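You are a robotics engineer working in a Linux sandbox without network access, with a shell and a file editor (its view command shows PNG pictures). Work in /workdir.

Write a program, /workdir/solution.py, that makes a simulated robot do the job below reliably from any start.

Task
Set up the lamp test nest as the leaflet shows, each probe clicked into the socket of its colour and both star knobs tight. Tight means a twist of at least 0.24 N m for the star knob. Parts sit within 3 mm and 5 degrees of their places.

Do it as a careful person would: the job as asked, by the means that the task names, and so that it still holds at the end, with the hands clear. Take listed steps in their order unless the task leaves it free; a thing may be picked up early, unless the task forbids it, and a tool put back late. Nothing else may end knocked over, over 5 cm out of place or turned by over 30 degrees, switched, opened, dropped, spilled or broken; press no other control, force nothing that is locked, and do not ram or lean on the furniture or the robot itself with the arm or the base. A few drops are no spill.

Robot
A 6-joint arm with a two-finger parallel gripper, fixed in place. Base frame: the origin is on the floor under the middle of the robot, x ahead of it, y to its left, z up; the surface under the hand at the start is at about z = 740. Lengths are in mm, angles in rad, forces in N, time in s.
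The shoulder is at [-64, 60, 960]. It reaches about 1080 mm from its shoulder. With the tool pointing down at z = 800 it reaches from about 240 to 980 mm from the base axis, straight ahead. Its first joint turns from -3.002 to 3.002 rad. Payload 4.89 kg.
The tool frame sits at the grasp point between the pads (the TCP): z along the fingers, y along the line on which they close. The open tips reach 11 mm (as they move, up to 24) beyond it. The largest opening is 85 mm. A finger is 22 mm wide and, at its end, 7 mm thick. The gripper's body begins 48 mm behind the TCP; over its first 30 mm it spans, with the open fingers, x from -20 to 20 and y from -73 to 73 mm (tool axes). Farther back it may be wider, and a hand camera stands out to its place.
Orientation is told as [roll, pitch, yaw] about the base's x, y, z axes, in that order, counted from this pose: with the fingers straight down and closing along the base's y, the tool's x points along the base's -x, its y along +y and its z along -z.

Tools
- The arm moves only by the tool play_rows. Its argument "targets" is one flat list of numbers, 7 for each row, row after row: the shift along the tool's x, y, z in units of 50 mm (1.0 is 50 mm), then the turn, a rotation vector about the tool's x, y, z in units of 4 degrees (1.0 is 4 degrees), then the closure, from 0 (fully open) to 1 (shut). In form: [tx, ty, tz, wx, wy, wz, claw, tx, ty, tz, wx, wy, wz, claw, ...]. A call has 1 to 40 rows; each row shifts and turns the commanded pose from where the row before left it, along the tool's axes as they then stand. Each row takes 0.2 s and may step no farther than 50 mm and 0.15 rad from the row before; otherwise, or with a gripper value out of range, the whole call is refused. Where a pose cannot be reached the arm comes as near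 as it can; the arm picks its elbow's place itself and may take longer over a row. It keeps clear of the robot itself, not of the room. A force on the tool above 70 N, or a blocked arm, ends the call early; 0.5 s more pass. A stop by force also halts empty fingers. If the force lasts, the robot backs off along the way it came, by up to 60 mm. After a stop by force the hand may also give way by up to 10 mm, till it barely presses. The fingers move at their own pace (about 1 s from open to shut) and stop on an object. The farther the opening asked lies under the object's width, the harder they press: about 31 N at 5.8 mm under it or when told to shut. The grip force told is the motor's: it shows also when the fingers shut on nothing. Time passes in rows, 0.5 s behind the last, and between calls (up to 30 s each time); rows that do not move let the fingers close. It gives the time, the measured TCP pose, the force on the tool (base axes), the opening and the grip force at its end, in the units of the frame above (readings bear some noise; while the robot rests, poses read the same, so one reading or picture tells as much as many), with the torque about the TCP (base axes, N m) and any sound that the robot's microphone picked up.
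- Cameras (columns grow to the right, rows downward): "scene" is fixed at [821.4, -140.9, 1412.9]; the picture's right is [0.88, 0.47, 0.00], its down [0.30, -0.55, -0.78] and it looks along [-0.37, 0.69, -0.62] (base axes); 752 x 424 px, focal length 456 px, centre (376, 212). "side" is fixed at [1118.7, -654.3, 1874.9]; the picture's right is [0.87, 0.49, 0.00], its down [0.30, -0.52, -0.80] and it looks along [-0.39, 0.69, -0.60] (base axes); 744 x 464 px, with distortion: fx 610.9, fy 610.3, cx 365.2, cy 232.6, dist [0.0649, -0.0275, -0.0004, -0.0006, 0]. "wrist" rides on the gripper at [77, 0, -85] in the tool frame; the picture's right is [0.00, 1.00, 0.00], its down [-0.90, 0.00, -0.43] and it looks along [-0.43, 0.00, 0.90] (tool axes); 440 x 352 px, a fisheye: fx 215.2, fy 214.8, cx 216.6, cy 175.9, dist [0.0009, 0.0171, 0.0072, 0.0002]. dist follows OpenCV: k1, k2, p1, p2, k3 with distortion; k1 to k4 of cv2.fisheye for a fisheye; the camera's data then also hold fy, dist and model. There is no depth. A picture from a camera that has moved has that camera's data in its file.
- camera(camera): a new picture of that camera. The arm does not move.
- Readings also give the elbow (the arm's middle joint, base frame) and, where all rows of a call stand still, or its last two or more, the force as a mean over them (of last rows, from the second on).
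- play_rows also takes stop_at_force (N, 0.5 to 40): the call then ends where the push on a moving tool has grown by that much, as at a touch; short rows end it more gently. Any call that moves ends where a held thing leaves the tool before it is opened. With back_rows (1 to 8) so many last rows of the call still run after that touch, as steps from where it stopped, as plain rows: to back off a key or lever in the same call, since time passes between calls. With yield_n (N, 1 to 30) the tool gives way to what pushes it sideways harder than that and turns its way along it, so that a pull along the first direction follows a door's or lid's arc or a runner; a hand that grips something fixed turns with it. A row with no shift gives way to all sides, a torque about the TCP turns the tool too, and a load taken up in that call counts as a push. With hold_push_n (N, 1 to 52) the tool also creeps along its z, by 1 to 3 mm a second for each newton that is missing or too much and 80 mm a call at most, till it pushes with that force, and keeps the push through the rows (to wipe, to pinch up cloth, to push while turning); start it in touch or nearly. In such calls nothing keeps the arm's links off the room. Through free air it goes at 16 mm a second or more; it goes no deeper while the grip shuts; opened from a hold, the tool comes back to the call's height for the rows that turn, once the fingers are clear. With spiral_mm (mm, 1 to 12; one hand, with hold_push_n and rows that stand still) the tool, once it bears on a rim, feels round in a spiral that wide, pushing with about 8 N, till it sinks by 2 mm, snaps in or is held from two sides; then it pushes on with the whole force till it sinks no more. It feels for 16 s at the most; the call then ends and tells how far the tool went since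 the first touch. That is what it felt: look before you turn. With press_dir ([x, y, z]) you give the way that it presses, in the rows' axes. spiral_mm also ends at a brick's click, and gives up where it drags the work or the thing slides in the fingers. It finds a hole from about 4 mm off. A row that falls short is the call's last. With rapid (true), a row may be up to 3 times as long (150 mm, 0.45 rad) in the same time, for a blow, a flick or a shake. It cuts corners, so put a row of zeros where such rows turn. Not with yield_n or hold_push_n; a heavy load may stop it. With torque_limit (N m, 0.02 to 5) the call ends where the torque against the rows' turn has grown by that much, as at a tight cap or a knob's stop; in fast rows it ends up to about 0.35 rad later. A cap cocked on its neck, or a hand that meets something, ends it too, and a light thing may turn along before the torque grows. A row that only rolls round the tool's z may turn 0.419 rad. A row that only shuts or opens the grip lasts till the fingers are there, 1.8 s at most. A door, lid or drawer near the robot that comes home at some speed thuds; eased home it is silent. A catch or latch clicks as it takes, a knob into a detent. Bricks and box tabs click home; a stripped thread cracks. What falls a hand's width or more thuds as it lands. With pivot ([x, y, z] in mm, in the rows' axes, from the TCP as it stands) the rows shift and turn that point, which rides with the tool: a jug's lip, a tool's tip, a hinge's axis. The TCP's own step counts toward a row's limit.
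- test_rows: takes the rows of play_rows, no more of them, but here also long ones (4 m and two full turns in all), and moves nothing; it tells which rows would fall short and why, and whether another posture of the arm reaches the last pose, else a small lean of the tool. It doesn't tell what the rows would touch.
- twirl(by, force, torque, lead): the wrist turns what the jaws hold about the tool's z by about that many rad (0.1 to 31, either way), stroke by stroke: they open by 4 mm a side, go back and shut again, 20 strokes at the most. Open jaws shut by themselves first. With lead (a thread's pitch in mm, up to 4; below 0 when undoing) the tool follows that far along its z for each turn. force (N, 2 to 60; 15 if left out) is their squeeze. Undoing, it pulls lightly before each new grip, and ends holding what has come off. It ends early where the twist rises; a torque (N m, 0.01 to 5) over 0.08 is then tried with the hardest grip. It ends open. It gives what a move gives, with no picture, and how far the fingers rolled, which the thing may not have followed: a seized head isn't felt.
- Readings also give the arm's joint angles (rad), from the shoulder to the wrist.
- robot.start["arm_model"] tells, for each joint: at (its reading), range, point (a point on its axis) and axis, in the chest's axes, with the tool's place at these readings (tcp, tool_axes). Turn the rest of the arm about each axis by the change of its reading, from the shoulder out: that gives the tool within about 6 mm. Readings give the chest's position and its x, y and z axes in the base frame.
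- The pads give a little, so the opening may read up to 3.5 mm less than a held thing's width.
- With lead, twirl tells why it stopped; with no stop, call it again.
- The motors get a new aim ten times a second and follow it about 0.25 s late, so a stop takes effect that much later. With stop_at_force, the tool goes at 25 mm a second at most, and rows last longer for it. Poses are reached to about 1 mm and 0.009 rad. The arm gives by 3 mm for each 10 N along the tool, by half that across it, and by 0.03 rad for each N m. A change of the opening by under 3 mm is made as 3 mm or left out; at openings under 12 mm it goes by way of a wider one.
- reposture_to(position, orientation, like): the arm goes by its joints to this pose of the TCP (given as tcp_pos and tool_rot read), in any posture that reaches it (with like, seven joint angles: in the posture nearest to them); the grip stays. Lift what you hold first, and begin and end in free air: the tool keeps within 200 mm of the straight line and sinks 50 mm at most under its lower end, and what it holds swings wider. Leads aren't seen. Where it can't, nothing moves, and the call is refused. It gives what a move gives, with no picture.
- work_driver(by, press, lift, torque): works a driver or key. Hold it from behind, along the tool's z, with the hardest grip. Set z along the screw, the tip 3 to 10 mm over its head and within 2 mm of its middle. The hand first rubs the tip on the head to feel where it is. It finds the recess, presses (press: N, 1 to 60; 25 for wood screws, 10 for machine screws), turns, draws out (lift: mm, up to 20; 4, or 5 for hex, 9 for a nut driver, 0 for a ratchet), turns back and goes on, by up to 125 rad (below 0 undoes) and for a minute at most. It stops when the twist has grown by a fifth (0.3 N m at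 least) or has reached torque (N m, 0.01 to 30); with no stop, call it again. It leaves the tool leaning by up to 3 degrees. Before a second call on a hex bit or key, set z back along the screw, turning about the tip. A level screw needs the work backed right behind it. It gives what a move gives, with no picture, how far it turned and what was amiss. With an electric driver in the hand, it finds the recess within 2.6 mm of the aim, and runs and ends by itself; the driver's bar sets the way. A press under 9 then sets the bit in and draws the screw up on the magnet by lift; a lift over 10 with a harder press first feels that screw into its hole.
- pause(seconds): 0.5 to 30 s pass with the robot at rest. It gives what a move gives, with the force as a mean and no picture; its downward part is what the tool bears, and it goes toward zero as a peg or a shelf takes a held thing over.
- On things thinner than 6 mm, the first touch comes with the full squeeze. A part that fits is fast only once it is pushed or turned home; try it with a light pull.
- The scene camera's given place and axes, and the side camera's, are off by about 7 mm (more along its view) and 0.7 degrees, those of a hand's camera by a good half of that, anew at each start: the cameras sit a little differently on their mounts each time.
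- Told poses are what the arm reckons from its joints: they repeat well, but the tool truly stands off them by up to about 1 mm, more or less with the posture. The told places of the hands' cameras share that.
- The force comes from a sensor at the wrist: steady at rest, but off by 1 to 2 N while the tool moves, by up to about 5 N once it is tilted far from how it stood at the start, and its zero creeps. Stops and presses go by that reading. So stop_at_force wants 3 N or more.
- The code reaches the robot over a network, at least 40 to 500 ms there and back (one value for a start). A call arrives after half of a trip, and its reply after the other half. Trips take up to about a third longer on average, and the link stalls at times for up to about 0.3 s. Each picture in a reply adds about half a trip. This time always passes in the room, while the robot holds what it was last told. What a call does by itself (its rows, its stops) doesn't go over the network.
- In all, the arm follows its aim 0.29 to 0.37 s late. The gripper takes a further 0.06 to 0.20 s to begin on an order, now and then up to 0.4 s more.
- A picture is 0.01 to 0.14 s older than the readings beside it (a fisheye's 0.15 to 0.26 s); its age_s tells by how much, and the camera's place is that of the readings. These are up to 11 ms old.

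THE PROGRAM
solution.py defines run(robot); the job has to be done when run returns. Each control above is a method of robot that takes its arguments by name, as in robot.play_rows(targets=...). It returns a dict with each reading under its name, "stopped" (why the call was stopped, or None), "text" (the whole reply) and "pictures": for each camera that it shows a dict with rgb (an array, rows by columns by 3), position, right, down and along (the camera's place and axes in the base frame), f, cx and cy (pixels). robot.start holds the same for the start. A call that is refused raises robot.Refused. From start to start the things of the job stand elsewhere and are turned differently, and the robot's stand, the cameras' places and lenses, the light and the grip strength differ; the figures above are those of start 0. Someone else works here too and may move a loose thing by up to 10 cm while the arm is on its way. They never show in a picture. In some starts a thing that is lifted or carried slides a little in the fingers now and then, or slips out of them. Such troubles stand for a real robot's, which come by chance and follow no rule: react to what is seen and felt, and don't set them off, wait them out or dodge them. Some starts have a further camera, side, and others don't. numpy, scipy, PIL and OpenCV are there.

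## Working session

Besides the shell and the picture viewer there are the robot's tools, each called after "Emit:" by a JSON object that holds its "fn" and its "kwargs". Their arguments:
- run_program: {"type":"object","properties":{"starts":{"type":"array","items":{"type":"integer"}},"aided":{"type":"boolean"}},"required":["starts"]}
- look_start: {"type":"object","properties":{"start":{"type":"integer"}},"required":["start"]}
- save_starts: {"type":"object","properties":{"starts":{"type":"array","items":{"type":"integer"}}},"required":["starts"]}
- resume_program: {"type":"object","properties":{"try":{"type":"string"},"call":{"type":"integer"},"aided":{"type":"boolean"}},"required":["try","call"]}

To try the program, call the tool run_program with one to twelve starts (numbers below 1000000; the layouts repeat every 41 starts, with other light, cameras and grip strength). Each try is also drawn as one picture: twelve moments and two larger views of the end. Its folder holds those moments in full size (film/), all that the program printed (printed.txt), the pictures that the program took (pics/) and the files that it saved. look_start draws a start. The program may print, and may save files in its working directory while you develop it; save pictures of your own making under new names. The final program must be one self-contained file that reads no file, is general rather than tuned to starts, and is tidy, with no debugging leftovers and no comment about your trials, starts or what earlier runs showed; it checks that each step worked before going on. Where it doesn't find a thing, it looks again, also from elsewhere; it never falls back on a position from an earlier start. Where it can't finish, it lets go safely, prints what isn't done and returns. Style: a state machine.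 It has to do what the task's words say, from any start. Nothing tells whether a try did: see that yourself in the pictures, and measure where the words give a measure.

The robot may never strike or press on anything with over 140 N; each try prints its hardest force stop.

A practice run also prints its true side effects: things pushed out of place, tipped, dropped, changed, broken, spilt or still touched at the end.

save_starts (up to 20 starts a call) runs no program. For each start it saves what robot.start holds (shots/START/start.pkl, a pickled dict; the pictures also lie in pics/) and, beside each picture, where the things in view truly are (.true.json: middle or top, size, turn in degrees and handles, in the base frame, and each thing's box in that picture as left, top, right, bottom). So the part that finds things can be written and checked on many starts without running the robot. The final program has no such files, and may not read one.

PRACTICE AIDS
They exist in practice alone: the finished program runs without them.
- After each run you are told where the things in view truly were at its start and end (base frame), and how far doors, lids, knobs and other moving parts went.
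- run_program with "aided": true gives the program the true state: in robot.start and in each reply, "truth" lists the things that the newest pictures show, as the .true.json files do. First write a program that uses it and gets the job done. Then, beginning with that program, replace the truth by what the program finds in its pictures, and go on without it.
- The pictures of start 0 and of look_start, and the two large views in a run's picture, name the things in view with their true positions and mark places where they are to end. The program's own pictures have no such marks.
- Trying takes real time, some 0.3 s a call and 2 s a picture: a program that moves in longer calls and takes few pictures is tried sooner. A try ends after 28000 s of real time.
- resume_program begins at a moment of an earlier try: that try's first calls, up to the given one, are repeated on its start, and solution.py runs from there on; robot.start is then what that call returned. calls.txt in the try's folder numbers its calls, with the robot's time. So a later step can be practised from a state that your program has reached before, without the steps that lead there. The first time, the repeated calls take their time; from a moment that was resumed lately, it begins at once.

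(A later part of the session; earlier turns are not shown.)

```bash
cd /workdir; cat src/00_head.py src/10_geom.py src/15_shapes.py src/16_parts.py
```

```text
"""Sets up the lamp test nest: probes, rest posts, jaws and star knobs, in the leaflet's order."""

import collections
import functools
import math

import cv2
import numpy as np
from scipy.optimize import linear_sum_assignment
from scipy.spatial import ConvexHull
from scipy.spatial.transform import Rotation

FULL_OPENING = 85.0
BENCH_HEIGHT = 740.0
ARM_ERROR = (0.4, 0.4, 0.4, 0.0015, 0.0015, 0.0015)
# ---------------------------------------------------------------- geometry

X, Y, Z = UPRIGHT = np.eye(3)
FINGERS_DOWN = np.diag([-1.0, 1.0, -1.0])


def first(items):
    return items[0]


def unit(v):
    return v / max(np.linalg.norm(v), 1e-12)


def spin(rotvec):
    return cv2.Rodrigues(np.asarray(rotvec, float))[0]


def rotvec_of(R):
    return Rotation.from_matrix(R).as_rotvec()


def heading(angle):
    return np.array([math.cos(angle), math.sin(angle), 0.0])


def bearing(v):
    return math.atan2(v[1], v[0])


def wrap(angle):
    return (angle + math.pi) % (2 * math.pi) - math.pi


def swing(a, b):
    """The smallest rotation vector that takes direction a to direction b."""
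    axis = np.cross(a, b)
    return unit(axis) * math.atan2(np.linalg.norm(axis), a @ b)


def span(a, b):
    """Distance on the bench's plane."""
    return math.hypot(a[0] - b[0], a[1] - b[1])


def hand(yaw, lean=0.0):
    """Tool axes with the camera behind the heading yaw; a positive lean swings the fingers ahead."""
    return spin(Z * yaw) @ spin(-Y * lean) @ FINGERS_DOWN


class Pose:
    def __init__(self, p, R=None):
        self.p = np.array(p, float)
        self.R = np.eye(3) if R is None else np.array(R, float)

    def __matmul__(self, other):
        return Pose(self.p + self.R @ other.p, self.R @ other.R)

    def __call__(self, points):
        return np.asarray(points, float) @ self.R.T + self.p

    def inv(self):
        return Pose(-self.R.T @ self.p, self.R.T)

    def local(self, points):
        return (np.asarray(points, float) - self.p) @ self.R

    def shifted(self, by):
        return Pose(self.p + by, self.R)

    def at_height(self, z):
        return Pose([self.p[0], self.p[1], z], self.R)

    def nudged(self, step):
        """Shifted by step[:3] and turned about its own origin by step[3:]."""
        return Pose(self.p + step[:3], spin(step[3:]) @ self.R)
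# ---------------------------------------------------------------- shapes

class Solid:
    """The convex hull of some corners."""

    def __init__(self, corners, paint=""):
        self.corners, self.paint = np.array(corners, float), paint
        planes = np.unique(ConvexHull(self.corners).equations.round(6), axis=0)
        self.normals, self.offsets = planes[:, :3], planes[:, 3]

    def distance(self, points):
        return (points @ self.normals.T + self.offsets).max(1)

    def entry(self, eye, rays):
        """How far along each ray the solid begins; infinite for a ray that misses it."""
        slope = self.normals @ rays.T + 1e-12
        reach = -(self.normals @ eye + self.offsets)[:, None] / slope
        near, far = np.where(slope < 0, reach, 0).max(0), np.where(slope > 0, reach, np.inf).min(0)
        return np.where(near < far, near, np.inf)

    def skin(self, spacing):
        """Points spread over the surface, corners and edges included."""
        points = []
        for a, b, c in self.corners[ConvexHull(self.corners).simplices]:
            n = math.ceil(max(np.linalg.norm(b - a), np.linalg.norm(c - a), np.linalg.norm(c - b)) / spacing * 2)
            i, j = np.triu_indices(n + 1)
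            points.append(a + np.outer(i, b - a) / n + np.outer(j - i, c - a) / n)
        points = np.vstack(points)
        points = points[np.argsort(-np.linalg.norm(points - self.corners.mean(0), axis=1))]
        return points[np.unique(np.floor(points / spacing), axis=0, return_index=True)[1]]


def box(x, y, z, paint=""):
    return Solid([[a, b, c] for a in x for b in y for c in z], paint)


def rod(radius, z, paint="", at=(0.0, 0.0)):
    """A cylinder along z."""
    return Solid([heading(k * math.pi / 12) * radius + [*at, end] for k in range(24) for end in z], paint)


class Kind:
    """A sort of thing and the ways it can rest; a shiny one shows other paints when it lies on its side."""

    def __init__(self, name, solids, rests=(UPRIGHT,), lying=None, turned=False, count=1):
        self.name, self.solids, self.lying, self.turned, self.count = name, solids, lying or solids, turned, count
        self.corners = np.vstack([solid.corners for solid in solids])
        self.radius = np.linalg.norm(self.corners, axis=1).max()
        self.rests = [Pose(-Z * (self.corners @ R[2]).min(), R) for R in rests]
        self.paints = list(dict.fromkeys(solid.paint for solid in solids + self.lying if solid.paint))

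    def skin(self):
        return np.vstack([solid.skin(4.0) for solid in self.solids])


class Thing:
    def __init__(self, kind, pose):
        self.kind, self.pose = kind, pose

    @property
    def solids(self):
        return self.kind.lying if abs(self.pose.R[2, 2]) < 0.5 else self.kind.solids

    def distance(self, points, within):
        """The least distance of the points from the thing, told exactly only up to within."""
        points = self.pose.local(points)
        for solid in self.kind.solids:
            low, high = solid.corners.min(0) - max(within, 0), solid.corners.max(0) + max(within, 0)
            near = points[((points > low) & (points < high)).all(1)]
            if len(near):
                within = min(within, solid.distance(near).min())
        return within


def cast(eye, rays, things):
    """What each ray meets first: its distance, the thing's and the solid's number (else -1) and the paint."""
    depth, paint = np.full(len(rays), np.inf), np.full(len(rays), "", "U6")
    owner, piece = np.full(len(rays), -1), np.full(len(rays), -1)
    for number, thing in enumerate(things):
        off = thing.pose.p - eye
        near = np.flatnonzero(off @ off - np.maximum(rays @ off, 0) ** 2 < thing.kind.radius ** 2)
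        if len(near):
            local_eye, local_rays = thing.pose.local(eye), rays[near] @ thing.pose.R
            for index, solid in enumerate(thing.solids):
                reach = solid.entry(local_eye, local_rays)
                nearer = reach < depth[near]
                hit = near[nearer]
                depth[hit], owner[hit], piece[hit], paint[hit] = reach[nearer], number, index, solid.paint
    return Sight(depth, owner, piece, paint)


Sight = collections.namedtuple("Sight", "depth owner piece paint")


def tip_reach(opening):
    """How far the fingertips stand beyond the TCP; they swing on links 57.5 mm long."""
    return math.sqrt(57.5 ** 2 - (opening / 2 - 5.5) ** 2) - 32.9


@functools.lru_cache(maxsize=None)
def fingers(opening):
    """The pads, the fingers' backs and their links, in the tool's frame."""
    gap, tip = opening / 2, tip_reach(opening)
    elbow = 56 + opening / 5
    sections = [
        (11, [(gap, tip), (gap + 7.5, tip), (gap, tip - 39), (gap + 7.5, tip - 39)]),
        (8, [(gap + 7, tip - 10), (gap + 14, tip - 14), (gap + 15, tip - 40), (gap + 7, tip - 40)]),
        (15, [(gap + 1, tip - 38), (gap + 14, tip - 36), (gap + 31, tip - 46), (gap + 31, tip - 56), (gap + 1, tip - 50)]),
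        (20, [(gap + 1, tip - 40), (gap + 13, tip - 40), (gap + 31, tip - 50), (elbow, -64), (elbow, -92), (7, -80)])]
    return Kind("fingers", [Solid([[x, side * y, z] for x in (-half, half) for y, z in outline], "black")
                            for half, outline in sections for side in (-1, 1)])


WRIST = [box((-30, 30), (-44, 44), (-100, -62)), rod(42, (-200, -82)), box((-52, -30), (-18, 18), (-122, -78)),
         box((30, 85), (-16, 16), (-128, -100)), box((62, 102), (-17, 17), (-120, -76))]
# ---------------------------------------------------------------- the kit

PLATE_THICK = 16.0
COLOURS = ("blue", "yellow", "green")
SOCKETS = ((-34.0, 28.0), (0.0, 28.0), (34.0, 28.0))
BUSHES = ((-52.0, -24.0), (52.0, -24.0))
DOWELS = ((-112.0, 0.0), (112.0, 0.0))
STUDS = ((-140.0, 0.0), (140.0, 0.0))


def plate_kind(colours):
    """Its frame lies in the middle of its top, y toward the sockets."""
    return Kind("plate", [box((-171.7, 171.7), (-61.45, 61.45), (-0.2, 0), "white"),
                          box((-171.5, 171.5), (-61.25, 61.25), (-PLATE_THICK, -0.2))]
                + [rod(7.8, (0, 15), colour, at) for colour, at in zip(colours, SOCKETS)]
                + [rod(10, (0, 15), at=at) for at in BUSHES]
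                + [rod(2.5, (0, 11), at=at) for at in DOWELS] + [rod(3.5, (0, 24), at=at) for at in STUDS])


def rack_kind(name, half, radius, sleeves):
    return Kind(name, [box((-20, 20), (-half, half), (0, 10), "black")]
                + [rod(radius, (10, 25), "black", (0, y)) for y in sleeves])


def tipped(degrees, about=Y):
    return spin(about * math.radians(degrees))


LEAFLET = Kind("leaflet", [Solid([[x, y, z] for x in (-210, 210) for y, z in ((0, 0), (135, 265), (135.5, 265))], "white"),
                           Solid([[x, y, z] for x in (-209, 209) for y, z in ((1, 0), (136, 264), (193, 0))])])
RACKS = [rack_kind("probe rack", 70, 6.5, (-48, 0, 48)), rack_kind("post rack", 50, 9, (-28, 28))]
PROBES = {colour: Kind(colour + " probe", [rod(7, (-7, 15), colour), rod(2.5, (-21, -7), "gold"), rod(2, (15, 21), "gold")],
                       [tipped(90), UPRIGHT], turned=True) for colour in COLOURS}
POST = Kind("rest post", [rod(10, (15, 19), "red"), rod(10, (-5, 15)), rod(5, (-19, -5))],
            [UPRIGHT, tipped(90), tipped(180)],
            [rod(10, (15, 19), "red"), rod(9, (-5, 15), "white"), rod(4.5, (-19, -5), "white")], turned=True, count=2)
JAW = Kind("nest jaw", [box((-40, 40), (-22, 22), (-25, -13), "orange")]
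           + [Solid([[x, side * y, z] for x, y in ((24, 0), (24, 22), (40, 22), (34.5, 0)) for z in (-13, 25)], "orange")
              for side in (-1, 1)],
           [UPRIGHT, tipped(90), tipped(90, X), tipped(-90, X), tipped(-149.3)], count=2)
KNOB = Kind("star knob", [rod(15.7, (11.3, 11.5), "grey"), rod(3.4, (11.5, 11.55), "hole"),
                          rod(15.7, (-3.5, -3.3), "grey"), rod(3.4, (-11.55, -11.5), "hole"),
                          rod(16.5, (-3.3, 10.5)), rod(7, (-11.5, -3.5))],
            [UPRIGHT, tipped(90), tipped(180)],
            [rod(16, (-3.5, 11.5), "black"), rod(7, (-11.5, -3.5), "black")], turned=True, count=2)
LOOSE_KINDS = [*RACKS, JAW, KNOB, POST, *PROBES.values()]

# across: the line on which the fingers close; bite: how far the fingertips pass the centre;
# contacts: where the pads can touch, a point to the millimetre, halfway between them.
Grip = collections.namedtuple("Grip", "across width centre bite contacts cost")


def line(start, end):
    return np.linspace(start, end, round(np.linalg.norm(np.subtract(end, start))) + 1)


GRIPS = {
    **dict.fromkeys(PROBES.values(), [Grip(Y, 14, (0, 0, 4), 12, line((0, 0, -7), (0, 0, 15)), 0),
                                      Grip(Z, 42, (0, 0, 0), 6, np.zeros((10, 3)), 2.5)]),
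    POST: [Grip(Y, 20, (0, 0, 7), 9, line((0, 0, -5), (0, 0, 19)), 0), Grip(Z, 38, (0, 0, 0), 8, np.zeros((10, 3)), 2.5)],
    JAW: [Grip(Y, 44, (24, 0, -8), 13, np.vstack([line((14, 0, -19), (29, 0, -19)), line((29, 0, -19), (29, 0, 5))]), 0),
          Grip(Y, 44, (32, 0, 12), 12, line((32, 0, 0), (32, 0, 25)), 0.6),
          Grip(X, 14.5, (31, 0, 12), 12, line((31, 0, 0), (31, 0, 25)), 1.2)],
    KNOB: [Grip(Y, 33.5, (0, 0, 4), 6, np.repeat(line((0, 0, -3), (0, 0, 11)), 2, axis=0), 0)],
}

# pose: where the part ends, in the plate's frame; lead_in: how far above that it first meets the plate's fittings;
# caught: at most this far above it the part has found its way; lean: the most that the hand may lean there.
Seat = collections.namedtuple("Seat", "kind pose lead_in caught lean")


def leaflet_steps(colours):
    """The seats to fill, step by step."""
    probes = [Seat(PROBES[colour], Pose([*at, 22]), 14, 8, 50) for colour, at in zip(colours, SOCKETS)]
    return [[probes[1], probes[0], probes[2]],
            [Seat(POST, Pose([*at, 20]), 14, 6, 50) for at in BUSHES],
            [Seat(JAW, Pose([-120, 0, 25]), 24, 5, 36), Seat(JAW, Pose([120, 0, 25], tipped(180, Z)), 24, 5, 36)],
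            [Seat(KNOB, Pose([*at, 23.5]), 12, 10, 3) for at in STUDS]]
```

```bash
cd /workdir; cat src/20_arm.py src/60_job.py debug.py build.py
```

```text
# ---------------------------------------------------------------- the arm

class Setback(Exception):
    """A step did not work out; the state machine decides how to go on."""


class Kinematics:
    """The arm's chain, from robot.start["arm_model"]."""

    def __init__(self, start):
        model = start["arm_model"]
        chest = Pose(start["chest position"], np.array(start["chest axes"]).T)
        self.live = [i for i, (low, high) in enumerate(model["range"]) if high > low]
        self.at = np.array(model["at"])[self.live]
        self.range = np.array(model["range"])[self.live]
        self.points = chest(np.array(model["point"])[self.live])
        self.axes = np.array([unit(chest.R @ model["axis"][i]) for i in self.live])
        self.tool = chest @ Pose(model["tcp"], Rotation.from_matrix(np.array(model["tool_axes"]).T).as_matrix())
        self.foot = self.points[0]
        self.wrist = (self.tool.p - self.points[4]) @ self.tool.R[:, 2]
        self.offset = (self.tool.p - self.wrist * self.tool.R[:, 2] - self.foot) @ self.axes[1]
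        self.start_ahead, self.start_yaw = self.ahead(self.tool), self.split(self.tool)[1]

    def forward(self, q):
        """The tool's pose, and each joint's point and axis."""
        R, p, points, axes = np.eye(3), np.zeros(3), [], []
        for point, axis, turn in zip(self.points, self.axes, q - self.at):
            points.append(p + R @ point)
            axes.append(R @ axis)
            R = R @ spin(axis * turn)
            p = points[-1] - R @ point
        return Pose(p, R) @ self.tool, np.array(points), np.array(axes)

    def solve(self, pose, q=None):
        """Joint angles that reach the pose with room to spare, near q or the start's posture; else None."""
        if q is None:
            q = self.at.copy()
            q[0] += self.ahead(pose) - self.start_ahead
            q[5] += self.ahead(pose) - self.start_ahead - self.split(pose)[1] + self.start_yaw
        for _ in range(16):
            tool, points, axes = self.forward(q)
            error = np.r_[pose.p - tool.p, 300 * cv2.Rodrigues(pose.R @ tool.R.T)[0].ravel()]
            if np.linalg.norm(error) < 0.5:
                within = (q > self.range[:, 0] + 0.06).all() and (q < self.range[:, 1] - 0.06).all()
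                return q if within and q[2] > 0.35 and math.sin(q[4]) > 0.3 else None
            J = np.vstack([np.cross(axes, tool.p - points).T, 300 * axes.T])
            step = np.linalg.solve(J.T @ J + 30 * np.eye(6), J.T @ error)
            q = q + step * min(1.0, 0.4 / np.abs(step).max())
        return None

    def links(self, q):
        """Points along the middle of the forearm and the wrist."""
        tool, points, _ = self.forward(q)
        joints = [points[2], points[3], points[4], tool.p - self.wrist * tool.R[:, 2]]
        return np.vstack([np.linspace(a, b, 8) for a, b in zip(joints, joints[1:])])

    def ahead(self, pose):
        """The bearing of the arm's plane."""
        out = pose.p - self.wrist * pose.R[:, 2] - self.foot
        return bearing(out) - math.asin(np.clip(self.offset / math.hypot(*out[:2]), -1, 1))

    def split(self, pose):
        """The tool's lean (a rotation vector) and its yaw, counted so that the wrist stays in its range."""
        lean, ahead = swing(-Z, pose.R[:, 2]), self.ahead(pose)
        return lean, ahead + wrap(bearing(-(spin(-lean) @ pose.R)[:, 0]) - ahead)

    def between(self, a, b, stride, turn):
        """Poses along the straight way from a to b."""
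        (lean_a, yaw_a), (lean_b, yaw_b) = self.split(a), self.split(b)
        angle = abs(yaw_b - yaw_a) + np.linalg.norm(lean_b - lean_a)
        count = max(1, math.ceil(np.linalg.norm(b.p - a.p) / stride), math.ceil(angle / turn))
        return [Pose(a.p + t * (b.p - a.p), spin(lean_a + t * (lean_b - lean_a)) @ hand(yaw_a + t * (yaw_b - yaw_a)))
                for t in np.arange(1, count + 1) / count]


def closure_for(width):
    return float(np.clip(1 - width / FULL_OPENING, 0, 1))


class Arm:
    """Moves in the base frame, on top of the robot's rows."""

    def __init__(self, robot):
        self.robot = robot
        self.kin = Kinematics(robot.start)
        self.heard = ""
        self.read(robot.start)
        self.aim, self.settled = self.pose, 1
        self.closure = closure_for(self.opening)

    def read(self, reply):
        self.reply = reply
        self.pose = Pose(reply["tcp_pos"], Rotation.from_euler("xyz", reply["tool_rot"]).as_matrix() @ FINGERS_DOWN)
        self.q = np.array(reply["joint angles"])[self.kin.live]
        self.opening = reply["opening"]
        self.stopped = reply["stopped"] or ""
        self.heard += " " + str(reply.get("heard", ""))
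        DEBUG("reply", reply)

    def call(self, control, **options):
        """Runs a control that chooses its own way; the aim is then where the tool stands."""
        self.read(getattr(self.robot, control)(**options))
        self.aim, self.settled = self.pose, 1

    def rows(self, poses):
        rows, last = [], self.aim
        for pose in poses:
            step = last.inv() @ pose
            rows += [*(step.p / 50), *(rotvec_of(step.R) / math.radians(4)), self.closure]
            last = pose
        return [float(value) for value in rows]

    def follow(self, poses, **guard):
        """Plays the poses; false if the robot stopped on the way."""
        for begin in range(0, len(poses), 40):
            batch, start = poses[begin:begin + 40], self.aim
            self.read(self.robot.play_rows(targets=self.rows(batch), **guard))
            end = batch[-1]
            miss = end.inv() @ self.pose
            if self.stopped or np.linalg.norm(miss.p) > 3:
                way = unit(end.p - start.p)
                on_line = Pose(start.p + way * ((self.pose.p - start.p) @ way), start.R)
                straight = np.linalg.norm(on_line.p - self.pose.p) < 2.5 and np.allclose(start.R, end.R, atol=1e-3)
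                self.aim, self.settled = (on_line, self.settled) if straight else (self.pose, 1)
                if self.stopped:
                    return False
            elif np.linalg.norm(end.p - start.p) > 8 and not guard:
                self.settled += 1
                self.aim = end @ Pose(miss.p / self.settled, spin(rotvec_of(miss.R) / self.settled))
            else:
                self.aim = end
        return True

    def move(self, *stations, stride=36.0, turn=0.12):
        """A free move through the stations, eased at its end."""
        poses, last = [], self.aim
        for station in stations:
            poses += self.kin.between(last, station, stride, turn)
            last = station
        before = poses[-2] if len(poses) > 1 else self.aim
        poses[-1:] = self.kin.between(before, last, stride / 2, turn / 2) + [last]
        if not self.follow(poses):
            raise Setback("the arm was stopped on its way: " + self.stopped)

    def feel(self, goal, force, stride=5.0):
        """A guarded straight move; true if the tool touched something before the goal."""
        return not self.follow(self.kin.between(self.aim, goal, stride, 0.05), stop_at_force=force)

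    def press(self, way, force, seconds=1.0, **options):
        """Pushes along a direction of the base frame with a steady force."""
        still = self.rows([self.aim] * math.ceil(seconds / 0.2))
        self.call("play_rows", targets=still, hold_push_n=force, press_dir=[float(v) for v in way @ self.aim.R], **options)

    def set_opening(self, width):
        self.closure = closure_for(width)
        self.follow([self.aim])

    def clicked(self):
        return "snap" in self.heard or "click" in self.heard

    def twirl(self, by, torque, lead):
        """Screws on what the fingers hold; true once the twist has risen to the torque. The fingers end open."""
        self.call("twirl", by=by, torque=torque, lead=lead)
        self.closure = closure_for(self.opening)
        return "rose to the torque" in self.stopped
# ---------------------------------------------------------------- the job

OVERVIEWS = [(-300, -110), (-290, 120), (0, 110), (290, 110), (310, -110), (0, -130)]
CLOSER_VIEWS = [(u, v * side) for side, u in zip((1, -1, 1, -1, 1), range(-440, 441, 220)) for v in (-230, -40, 150)]
PLATE_VIEWS = [(230, 0, 0), (210, 0, 20), (230, -90, 0), (240, 0, -22), (230, 90, 0), (250, 90, -20)]
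KNOB_TORQUE = 0.36
KNOB_LEAD = 1.25
MOST_TRIES = 6
MOST_SEARCHES = 4


class Job:
    """The state machine: each state does one step, checks it and returns the next state."""

    def __init__(self, robot):
        self.robot, self.arm, self.bench = robot, Arm(robot), Bench()
        self.planner = Planner(self.arm.kin, self.bench)
        self.mount = self.arm.pose.inv() @ View(robot.start["pictures"]["wrist"]).pose
        self.steps = leaflet_steps(COLOURS)
        self.filled, self.checked = {}, set()
        self.tries, self.searches, self.setbacks = collections.Counter(), 0, 0
        self.seat = self.part = self.grasp = self.put = self.hold = None

    def run(self):
        state = self.find_plate
        while state:
            DEBUG("state", state.__name__, self)
            try:
                state = state()
            except (Setback, self.robot.Refused) as trouble:
                print(f"Setback in {state.__name__}: {trouble}")
                self.setbacks += 1
                state = None if state == self.finish else self.recover if self.setbacks < 30 else self.finish
        for seat in (seat for step in self.steps for seat in step if seat not in self.checked):
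            print(f"Not done: the {seat.kind.name} at {seat.pose.p[0]:+.0f} mm along the plate")

    # -- moving and looking

    def look(self):
        picture = self.robot.camera(camera="wrist")["pictures"]["wrist"]
        DEBUG("picture", picture, self)
        return View(picture, self.arm.pose, self.arm.opening, self.mount)

    def go(self, goal):
        load = self.hold(self.part.kind.skin) if self.hold else None
        self.arm.move(*self.planner.route(self.arm.aim, self.arm.q, goal, self.arm.opening, load))

    def rise(self):
        self.arm.move(self.planner.overhead(self.arm.aim))

    def yaw(self):
        return self.arm.kin.split(self.arm.aim)[1]

    def look_at(self, target, distance, sideways=(0,), yaw=None):
        poses = self.planner.vantage(self.mount, target, distance, self.yaw() if yaw is None else yaw, sideways)
        views = []
        for pose in poses:
            self.arm.move(pose) if views else self.go(pose)
            views.append(self.look())
        return views

    def look_over(self, places, distance, turn=0.0):
        plate = self.bench.plate.pose
        return [view for u, v in places
                for view in self.look_at(plate([u, v, -PLATE_THICK]), distance, yaw=bearing(plate.R[:, 1]) + turn)]

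    # -- states: getting to know the bench

    def find_plate(self):
        self.arm.set_opening(FULL_OPENING)
        self.rise()
        pose = spot_plate([View(picture) for name, picture in self.robot.start["pictures"].items() if name != "wrist"],
                          self.bench.level)
        for yaw in np.radians([45, 15, 75, -15, -45]):
            if pose is None:
                target = self.arm.kin.foot * [1, 1, 0] + heading(yaw) * 650 + Z * self.bench.level
                pose = spot_plate(self.look_at(target, 450, yaw=yaw), self.bench.level)
        if pose is None:
            print("The plate was not found.")
            return self.finish
        self.bench.plate = Thing(plate_kind(COLOURS), pose)
        return self.survey

    def survey(self):
        bench = self.bench
        overviews = self.look_over(OVERVIEWS, 410, 0.5 * self.searches)
        bench.leaflet = spot_leaflet(overviews, bench.plate, bench.level)
        if not bench.leaflet:
            self.searches += 1
            print("The leaflet was not found.")
            return self.survey if self.searches < MOST_SEARCHES else self.finish
        views = []
        for distance, turn, lean in PLATE_VIEWS:
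            yaw = bearing(bench.plate.pose.R[:, 1]) + math.radians(turn)
            pose = self.planner.gaze(self.mount, bench.plate.pose.p, distance, yaw, lean)
            if self.planner.sees_from(pose, self.mount, bench.plate.pose.p):
                self.go(pose)
                views.append(self.look())
        plate, mount = calibrate(views + overviews, bench.plate, self.mount)
        colours = socket_colours(views, plate.pose)
        plate = Thing(plate_kind(colours), plate.pose)
        if agreement(plate, views, [])[0] < 0.7:
            raise Setback("the plate's outline does not fit")
        self.mount, self.steps = mount, leaflet_steps(colours)
        bench.plate, bench.level = plate, plate.pose.p[2] - PLATE_THICK
        bench.leaflet = spot_leaflet(overviews, plate, bench.level) or bench.leaflet
        bench.update(views + overviews, plate.pose.p, 750)
        bench.map_room(views + overviews)
        return self.choose

    def search(self):
        """Looks the bench over again for a missing part, each time from other places."""
        self.searches += 1
        if self.searches > MOST_SEARCHES:
            print(f"No {self.seat.kind.name} was found.")
            return self.finish
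        turn = (0.0, 0.0, 0.9, -0.9)[self.searches % 4]
        views = self.look_over(OVERVIEWS, 330, turn) if self.searches == 1 else self.look_over(CLOSER_VIEWS, 240, turn)
        self.bench.update(views, self.bench.plate.pose.p, 750)
        return self.choose

    # -- states: one part after the other

    def choose(self):
        step = next((step for step in self.steps if not self.checked.issuperset(step)), None)
        if step is None:
            return self.finish
        empty = [seat for seat in step if seat not in self.filled]
        if not empty:
            return self.check
        self.seat = empty[0]
        plate = self.bench.plate.pose
        options = [(self.tries[seat] + self.tries[part], part not in self.lying_in(seat), order + span(part.pose.p, plate(seat.pose.p)) / 400, seat, part)
                   for order, seat in enumerate(empty) for part in self.bench.loose if part.kind is seat.kind]
        if not options:
            return self.search
        *_, self.seat, self.part = min(options, key=lambda option: option[:3])
        self.searches = 0
        return self.inspect if self.tries[self.seat] < MOST_TRIES else self.finish

    def lying_in(self, seat):
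        """The loose parts that stand in the seat already."""
        home = self.bench.plate.pose @ seat.pose
        return [part for part in self.bench.loose if part.kind is seat.kind and span(part.pose.p, home.p) < 3
                and part.pose.R[2, 2] > 0.98 and (part.kind.turned or part.pose.R[:, 0] @ home.R[:, 0] > 0.98)]

    def inspect(self):
        """Measures the part and its neighbours from close by, and plans its move."""
        centre = self.part.pose.p
        views = self.look_at(centre, 190, (-45, 45), self.yaw() + 0.8 * self.tries[self.seat])
        if not views:
            raise Setback(f"the {self.part.kind.name} can't be looked at")
        self.bench.update(views, centre, 150)
        if self.part not in self.bench.loose or span(self.part.pose.p, centre) > 30:
            print(f"The {self.part.kind.name} is not where it was.")
            self.tries[self.seat] += 0.5
            return self.choose
        return self.plan

    def plan(self):
        for least in (0.8, -1.5):
            direct = self.planner.to_seat(self.part, self.seat, least)
            cramped = not direct or direct[0].cost > 3.2
            aside = self.planner.aside(self.part, least) if cramped else None
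            if aside and (not direct or aside[0].cost < direct[0].cost - 1 and self.tries[self.seat] < 2):
                (self.grasp, self.put), self.onward = aside, self.lay_aside
                return self.pick
            if direct:
                (self.grasp, self.put), self.onward = direct, self.bring
                return self.pick
        self.tries[self.part] += 1
        raise Setback(f"there is no way to take the {self.part.kind.name}")

    def pick(self):
        arm, part, grasp = self.arm, self.part, self.grasp
        arm.set_opening(grasp.opening)
        self.go(grasp.pose.shifted(Z * max(self.bench.level + 58 - lowest_pad(grasp.pose, grasp.opening), 35)))
        views, others = [self.look()], self.bench.things(part)
        seen = fit(Thing(part.kind, grasp.part), views, others, (3, 3, 0.2, 0.003, 0.003, 0.08), 5)
        DEBUG("fit", "pick", seen, grasp.part, views, others)
        if agreement(seen, views, others)[0] < 0.35 or span(seen.pose.p, grasp.part.p) > 5:
            raise Setback(f"the {part.kind.name} is no longer where it was")
        goal = seen.pose @ grasp.part.inv() @ grasp.pose
        arm.move(goal.shifted(Z * (arm.aim.p[2] - goal.p[2])))
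        if arm.feel(goal, 5):
            if arm.pose.p[2] - goal.p[2] > 3:
                raise Setback("the fingers met something on their way down")
            arm.follow([arm.aim.shifted(Z)])
        arm.set_opening(0)
        if not self.gripping():
            raise Setback(f"the fingers closed to {arm.opening} mm, not on the {part.kind.name}")
        self.hold = squared(arm.pose.inv() @ seen.pose, grasp.grip)
        in_seat = part in self.lying_in(self.seat)
        self.bench.loose.remove(part)
        return self.drive_home if in_seat else self.onward

    def gripping(self):
        return -4 < self.arm.opening - self.grasp.grip.width < 3

    def lay_aside(self):
        goal = self.put.part @ self.hold.inv()
        self.go(goal.shifted(Z * 25))
        if not self.gripping():
            raise Setback("the part has left the fingers")
        self.arm.feel(goal.shifted(-Z * 3), 4, 3)
        self.part.pose = self.arm.pose @ self.hold
        self.bench.loose.append(self.part)
        self.let_go()
        self.tries[self.seat] += 0.5
        return self.inspect

    def let_go(self):
        self.hold = None
        self.arm.set_opening(self.put.opening)
        self.arm.move(self.arm.aim.shifted(Z * 20), stride=7)
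        self.rise()

    def bring(self):
        """Holds the part over its seat, sets it right by sight and lowers it in."""
        arm, bench, seat = self.arm, self.bench, self.seat
        self.go((self.put.part @ self.hold.inv()).shifted(Z * (seat.lead_in + 10)))
        for spiral in (3, 4, 6):
            if not self.gripping():
                raise Setback("the part has left the fingers")
            views = [self.look()]
            held = fit(Thing(seat.kind, arm.pose @ self.hold), views, bench.things(), IN_HAND, 5, level_axes(arm.pose.R))
            plate = fit(bench.plate, views, [held, *bench.things(bench.plate)], ARM_ERROR, 3)
            DEBUG("fit", "hand", held, arm.pose @ self.hold, views, bench.things())
            DEBUG("fit", "plate", plate, bench.plate.pose, views, [held, *bench.things(bench.plate)])
            self.hold = arm.pose.inv() @ held.pose
            goal = plate.pose @ bench.plate.pose.inv() @ self.put.part @ self.hold.inv()
            arm.heard = ""
            arm.move(goal.shifted(Z * (seat.lead_in + 7)))
            arm.feel(goal.shifted(-Z * 2), 5, 2)
            if self.short_of_home() > seat.caught:
                arm.press(-Z, 10, spiral_mm=spiral)
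            if self.short_of_home() <= seat.caught and self.gripping():
                return self.drive_home
            print(f"The {seat.kind.name} has not found its seat.")
            arm.move(arm.aim.shifted(Z * (seat.lead_in + 10 - self.short_of_home())), stride=7)
        raise Setback(f"the {seat.kind.name} won't go in")

    def short_of_home(self):
        short = self.bench.plate.pose.local(self.arm.pose(self.hold.p))[2] - self.seat.pose.p[2]
        DEBUG("short", short)
        return short

    def drive_home(self):
        arm, kind = self.arm, self.seat.kind
        if kind is KNOB:
            return self.tighten
        for force in ((15,) if kind in (POST, JAW) else (15, 26, 36, 46)):
            if not arm.clicked():
                arm.press(-Z, force)
        self.short_of_home()
        self.settle_in()
        return self.choose if kind in (POST, JAW) or arm.clicked() else self.push_in

    def settle_in(self):
        self.part.pose = self.bench.plate.pose @ self.seat.pose
        self.bench.seated.append(self.part)
        self.filled[self.seat] = self.part
        self.let_go()

    def push_in(self):
        """Presses a probe that has not clicked straight down on its shoulders, a fingertip on each side of its tip."""
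        print("No click.")
        return self.choose

    def tighten(self):
        tight = any(self.arm.twirl(25.0, KNOB_TORQUE, KNOB_LEAD) for _ in range(4))
        self.short_of_home()
        if not tight:
            raise Setback("the star knob does not tighten")
        self.put = self.put._replace(opening=self.arm.opening)
        self.settle_in()
        return self.choose

    def check(self):
        """Measures every part put in so far; one that is not right counts as loose again."""
        bench = self.bench
        views = self.look_at(bench.plate.pose.p, 200, (-80, 0, 80), bearing(bench.plate.pose.R[:, 1]))
        if not views:
            raise Setback("the plate can't be looked at")
        plate = fit(bench.plate, views, bench.things(bench.plate), ARM_ERROR, 3)
        for seat, part in list(self.filled.items()):
            home, others = plate.pose @ seat.pose, [plate, *bench.things(part, bench.plate)]
            seen = fit(Thing(seat.kind, home), views, others, (2, 2, 4, 0.02, 0.02, 0.05), 6)
            off = home.inv() @ seen.pose
            DEBUG("fit", "check", seen, home, views, others)
            if agreement(seen, views, others)[0] > 0.4 and np.linalg.norm(off.p) < 2.5 and np.linalg.norm(rotvec_of(off.R)) < 0.08:
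                self.checked.add(seat)
            else:
                print(f"The {seat.kind.name} does not sit right.")
                self.checked.discard(seat)
                self.tries[seat] += 1
                bench.seated.remove(self.filled.pop(seat))
                bench.loose.append(part)
        return self.choose

    # -- states: trouble and the end

    def recover(self):
        """Lays aside what is still held, else frees the hand and looks for what was lost."""
        if not self.bench.chart:
            return self.find_plate if self.setbacks < 3 else self.finish
        self.tries[self.seat] += 1
        if self.hold:
            self.arm.follow([self.arm.aim] * 4)
        if self.hold and self.gripping():
            self.rise()
            held = self.grasp._replace(pose=self.arm.pose, part=self.arm.pose @ self.hold)
            spots, others = self.planner.free_spots(None)[:3], self.bench.things()
            puts = (self.planner.put_aside(held, self.part.kind, rest, spots, others) for rest in resting_order(self.part.kind))
            self.put = next(filter(None, puts), None)
            return self.lay_aside if self.put else self.finish
        lost, self.hold = self.hold, None
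        if self.arm.closure == 1:
            self.arm.set_opening(max(self.grasp.opening, self.arm.opening + 5))
        self.rise()
        if lost:
            below = self.arm.pose.at_height(self.bench.level).p
            self.bench.update(self.look_at(below, 260, (-60, 60)), below, 260)
        return self.choose

    def finish(self):
        """Sets down anything still held, and takes the hand clear."""
        if self.hold and self.gripping():
            self.arm.feel(self.arm.aim.at_height(self.bench.level + 10), 4)
            self.arm.set_opening(self.grasp.opening)
        self.hold = None
        self.rise()
        self.arm.move(self.arm.aim.shifted(Z * 60))
        return None


IN_HAND = (1.2, 0.4, 2.5, 0.01, 0.06, 0.02)


def level_axes(R):
    """Upright axes whose y is the line on which the fingers close."""
    x = unit(np.cross(R[:, 1], Z))
    return np.array([x, np.cross(Z, x), Z]).T


def squared(hold, grip):
    """The part's pose in the tool's frame once the pads have centred it and turned it square."""
    across = hold.R @ grip.across
    R = spin(swing(across, Y * np.sign(across[1]))) @ hold.R
    return Pose(hold(grip.centre) * [1, 0, 1] - R @ grip.centre, R)


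def run(robot):
    Job(robot).run()


# ---- development log
import pickle, time, sys
_D = dict(n=0, t=time.process_time(), w=time.time())
np.set_printoptions(suppress=True, precision=1, linewidth=200)
_print = print


def print(*a):
    _print(*a)
    _log('!!', *a)


def _log(*a):
    with open('log.txt', 'a') as f:
        _print(*a, file=f)


def _bench(b):
    return dict(level=b.level, things=[(t.kind.name, t.pose.p, t.pose.R, t in b.seated) for t in b.things()])


def DEBUG(what, *a):
    if what == 'reply':
        r = a[0]
        if r['stopped'] or 'heard' in r or 'mean force' in r and abs(r['mean force'][2]) > 8:
            _log('     r', r['time'], r['tcp_pos'], 'F', r['force'], 'M', r['moment'], 'o', r['opening'], r['grasp_force'], (r['stopped'] or '')[:70], {k: r[k] for k in ('heard', 'the tool went since the first touch', 'fingers rolled') if k in r})
        _D['reply'] = r
    elif what == 'state':
        j = a[1]
        extra = ''
        if a[0] == 'pick':
            g, p = j.grasp, j.put
            extra = 'at %s tilt %.0f | grasp c%.1f lean %.0f o%.0f w%.0f | put c%.1f lean %.0f o%.0f %s' % (j.part.pose.p, 180 - lean_of(j.part.pose.R), g.cost, lean_of(g.pose.R), g.opening, g.grip.width, p.cost, lean_of(p.pose.R), p.opening, j.onward.__name__)
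        _log('%s %s t=%.0f cpu=%.0f wall=%.0f' % (a[0].upper(), j.part.kind.name if j.part else '', _D['reply']['time'], time.process_time() - _D['t'], time.time() - _D['w']), extra)
    elif what == 'picture':
        j = a[1]
        _D['n'] += 1
        pickle.dump(dict(pic=a[0], reply={k: v for k, v in j.arm.reply.items() if k not in ('pictures', 'arm_model')}, mount=(j.mount.p, j.mount.R), bench=_bench(j.bench), hold=j.hold and (j.part.kind.name, j.hold.p, j.hold.R)), open('v%03d.pkl' % _D['n'], 'wb'))
    elif what == 'fit':
        name, th, before, views, others = a
        _log('   fit %s %s #%d d=%s rot=%s agree %.2f vis %.2f' % (name, th.kind.name, _D['n'], th.pose.p - before.p, np.degrees(rotvec_of(th.pose.R @ before.R.T)), *agreement(th, views, others)))
    elif what == 'short':
        if abs(a[0] - _D.get('short', 99)) > .05:
            _log('   short %.1f' % a[0])
        _D['short'] = a[0]
    elif what == 'rated':
        if a[1]:
            _log('      rated #%d' % _D['n'], a[0], [(float(x), y) for x, y in sorted(a[1], reverse=True)[:4]])
    else:
        _log('  ', what, *a)
import glob,sys
s='\n\n'.join(open(f).read() for f in sorted(glob.glob('/workdir/src/*.py')))
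if 'final' in sys.argv: s=''.join(l for l in s.splitlines(True) if 'DEBUG(' not in l)
else: s+=open('/workdir/debug.py').read()
open('/workdir/solution.py','w').write(s); compile(s,'s','exec'); print(len(s.splitlines()),'lines')
```

```bash
cd /workdir; tail -n +200 runs/013_start0/log.txt; cat runs/013_start0/printed.txt; ls runs/013_start0 | head -20
```

```text
   fit pick nest jaw #51 d=[-0.7 -0.5 -0.2] rot=[ 0.  -0.  -0.2] agree 0.90 vis 0.62
BRING nest jaw t=445 cpu=28 wall=284 
   fit hand nest jaw #52 d=[-0.9  0.5 -1.3] rot=[-1.3 -1.3 -0.1] agree 0.69 vis 0.62
   fit plate plate #52 d=[-0.3  0.5 -0.2] rot=[ 0.  0. -0.] agree 0.93 vis 0.33
     r 461.6 [558.0, 502.4, 806.3] F [-0.6, 0.5, -0.1] M [0.07, -0.06, -0.01] o 43.8 30.4 stopped in row 17: the force on the tool changed by as much as was ask {}
   short -0.2
DRIVE_HOME nest jaw t=462 cpu=28 wall=296 
     r 463.3 [558.2, 503.2, 804.3] F [-8.1, -1.7, 17.6] M [-0.06, -0.11, -0.12] o 43.8 30.1  {}
   short -2.2
CHOOSE nest jaw t=469 cpu=28 wall=300 
CHECK nest jaw t=469 cpu=28 wall=300 
   fit check yellow probe #55 d=[ 0.6 -0.3 -1.7] rot=[-0.4  0.6  0.5] agree 0.84 vis 0.49
   fit check blue probe #55 d=[ 0.2 -0.1 -1.9] rot=[-0.2 -0.1 -0.1] agree 0.68 vis 0.62
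   fit check green probe #55 d=[ 0.1  0.4 -0.7] rot=[-1.   0.6  0.2] agree 0.88 vis 0.62
   fit check rest post #55 d=[-0.2  0.1 -1.5] rot=[ 0.1 -0.  -0.2] agree 0.93 vis 1.00
   fit check rest post #55 d=[ 0.3 -0.  -1.3] rot=[ 0.   0.1 -0.2] agree 0.91 vis 1.00
   fit check nest jaw #55 d=[-0.1  0.3 -1.8] rot=[-0.9  0.4 -2.3] agree 0.68 vis 0.52
   fit check nest jaw #55 d=[ 0.9 -0.2 -0.4] rot=[-1.1 -0.1  0.1] agree 0.73 vis 0.55
CHOOSE nest jaw t=477 cpu=29 wall=305 
INSPECT star knob t=477 cpu=29 wall=305 
      rated #57 star knob [(0.87, 1.0), (0.37, -1.0), (0.36, -0.0), (0.34, 0.0)]
PLAN star knob t=483 cpu=30 wall=309 
PICK star knob t=483 cpu=30 wall=309 at [398.4 346.8 752.4] tilt 0 | grasp c0.4 lean 0 o48 w34 | put c0.0 lean 0 o48 bring
   fit pick star knob #58 d=[ 0.1  0.  -0. ] rot=[-0.   0.   0.4] agree 0.87 vis 0.50
BRING star knob t=493 cpu=30 wall=313 
   fit hand star knob #59 d=[-0.5 -0.5 -4.3] rot=[-1.5  0.8 -0. ] agree 0.84 vis 0.40
   fit plate plate #59 d=[-0.1  0.4  0. ] rot=[-0.  0. -0.] agree 0.94 vis 0.54
     r 500.5 [396.8, 664.2, 813.8] F [0.2, -0.1, 0.3] M [0.03, -0.03, -0.04] o 32.9 30.4 stopped in row 8: the force on the tool changed by as much as was aske {}
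   short 7.8
DRIVE_HOME star knob t=500 cpu=30 wall=320 
TIGHTEN star knob t=500 cpu=30 wall=320 
     r 672.5 [396.6, 663.9, 807.8] F [-0.3, -0.5, 0.0] M [0.09, -0.04, -0.03] o 49.3 0.0 the twist at the wrist rose to the torque asked for {'fingers rolled': 3.508}
   short 1.8
CHOOSE star knob t=677 cpu=30 wall=425 
INSPECT star knob t=677 cpu=30 wall=425 
      rated #61 star knob [(0.84, 1.0), (0.38, 0.0), (0.37, 0.0), (0.33, -1.0)]
PLAN star knob t=683 cpu=30 wall=429 
PICK star knob t=683 cpu=30 wall=429 at [762.2 436.8 752.6] tilt 0 | grasp c0.4 lean 0 o48 w34 | put c0.0 lean 0 o48 bring
   fit pick star knob #62 d=[ 0.6 -0.2 -0. ] rot=[0.  0.  0.3] agree 0.84 vis 0.50
BRING star knob t=695 cpu=30 wall=434 
   fit hand star knob #63 d=[-0.1  0.2  0.2] rot=[-0.5  0.7 -0. ] agree 0.85 vis 0.41
   fit plate plate #63 d=[ 0.3  0.6 -0.2] rot=[-0.  0.  0.] agree 0.92 vis 0.53
     r 701.5 [595.3, 466.3, 809.7] F [-0.2, -0.5, 0.6] M [0.01, 0.0, -0.04] o 33.9 30.9 stopped in row 8: the force on the tool changed by as much as was aske {}
   short 7.9
DRIVE_HOME star knob t=702 cpu=30 wall=439 
TIGHTEN star knob t=702 cpu=30 wall=439 
     r 873.1 [594.3, 466.0, 804.5] F [-0.1, -0.1, -0.1] M [0.03, -0.02, -0.05] o 50.0 0.2 the twist at the wrist rose to the torque asked for {'fingers rolled': 3.962}
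   short 2.7
CHOOSE star knob t=877 cpu=31 wall=531 
CHECK star knob t=877 cpu=31 wall=531 
   fit check yellow probe #66 d=[ 0.6 -0.2 -1.9] rot=[-0.5  0.5  0.2] agree 0.84 vis 0.49
   fit check blue probe #66 d=[ 0.   0.1 -2. ] rot=[-0.1 -0.1 -0. ] agree 0.70 vis 0.62
   fit check green probe #66 d=[ 0.3  0.4 -1.3] rot=[-0.9  0.5 -0.1] agree 0.81 vis 0.63
   fit check rest post #66 d=[-0.4  0.3 -1.7] rot=[ 0.1 -0.  -0.1] agree 0.93 vis 1.00
   fit check rest post #66 d=[ 0.3 -0.1 -1.9] rot=[-0.1 -0.  -0.1] agree 0.91 vis 1.00
   fit check nest jaw #66 d=[-0.3  0.5 -2. ] rot=[-1.   0.6 -2.3] agree 0.58 vis 0.47
   fit check nest jaw #66 d=[ 1.1 -0.5 -1. ] rot=[-1.  -0.2  0. ] agree 0.62 vis 0.47
   fit check star knob #66 d=[-0.2  0.3  0. ] rot=[ 0.5  0.5 -0.3] agree 0.78 vis 0.47
   fit check star knob #66 d=[ 0.2 -0.1 -0.4] rot=[ 0.   0.2 -0.1] agree 0.79 vis 0.50
CHOOSE star knob t=884 cpu=31 wall=535 
FINISH star knob t=884 cpu=31 wall=535 
calls.txt
film
film.png
log.txt
pics
printed.txt
solution.py
v001.pkl
v002.pkl
v003.pkl
v004.pkl
v005.pkl
v006.pkl
v007.pkl
v008.pkl
v009.pkl
v010.pkl
v011.pkl
v012.pkl
v013.pkl
```

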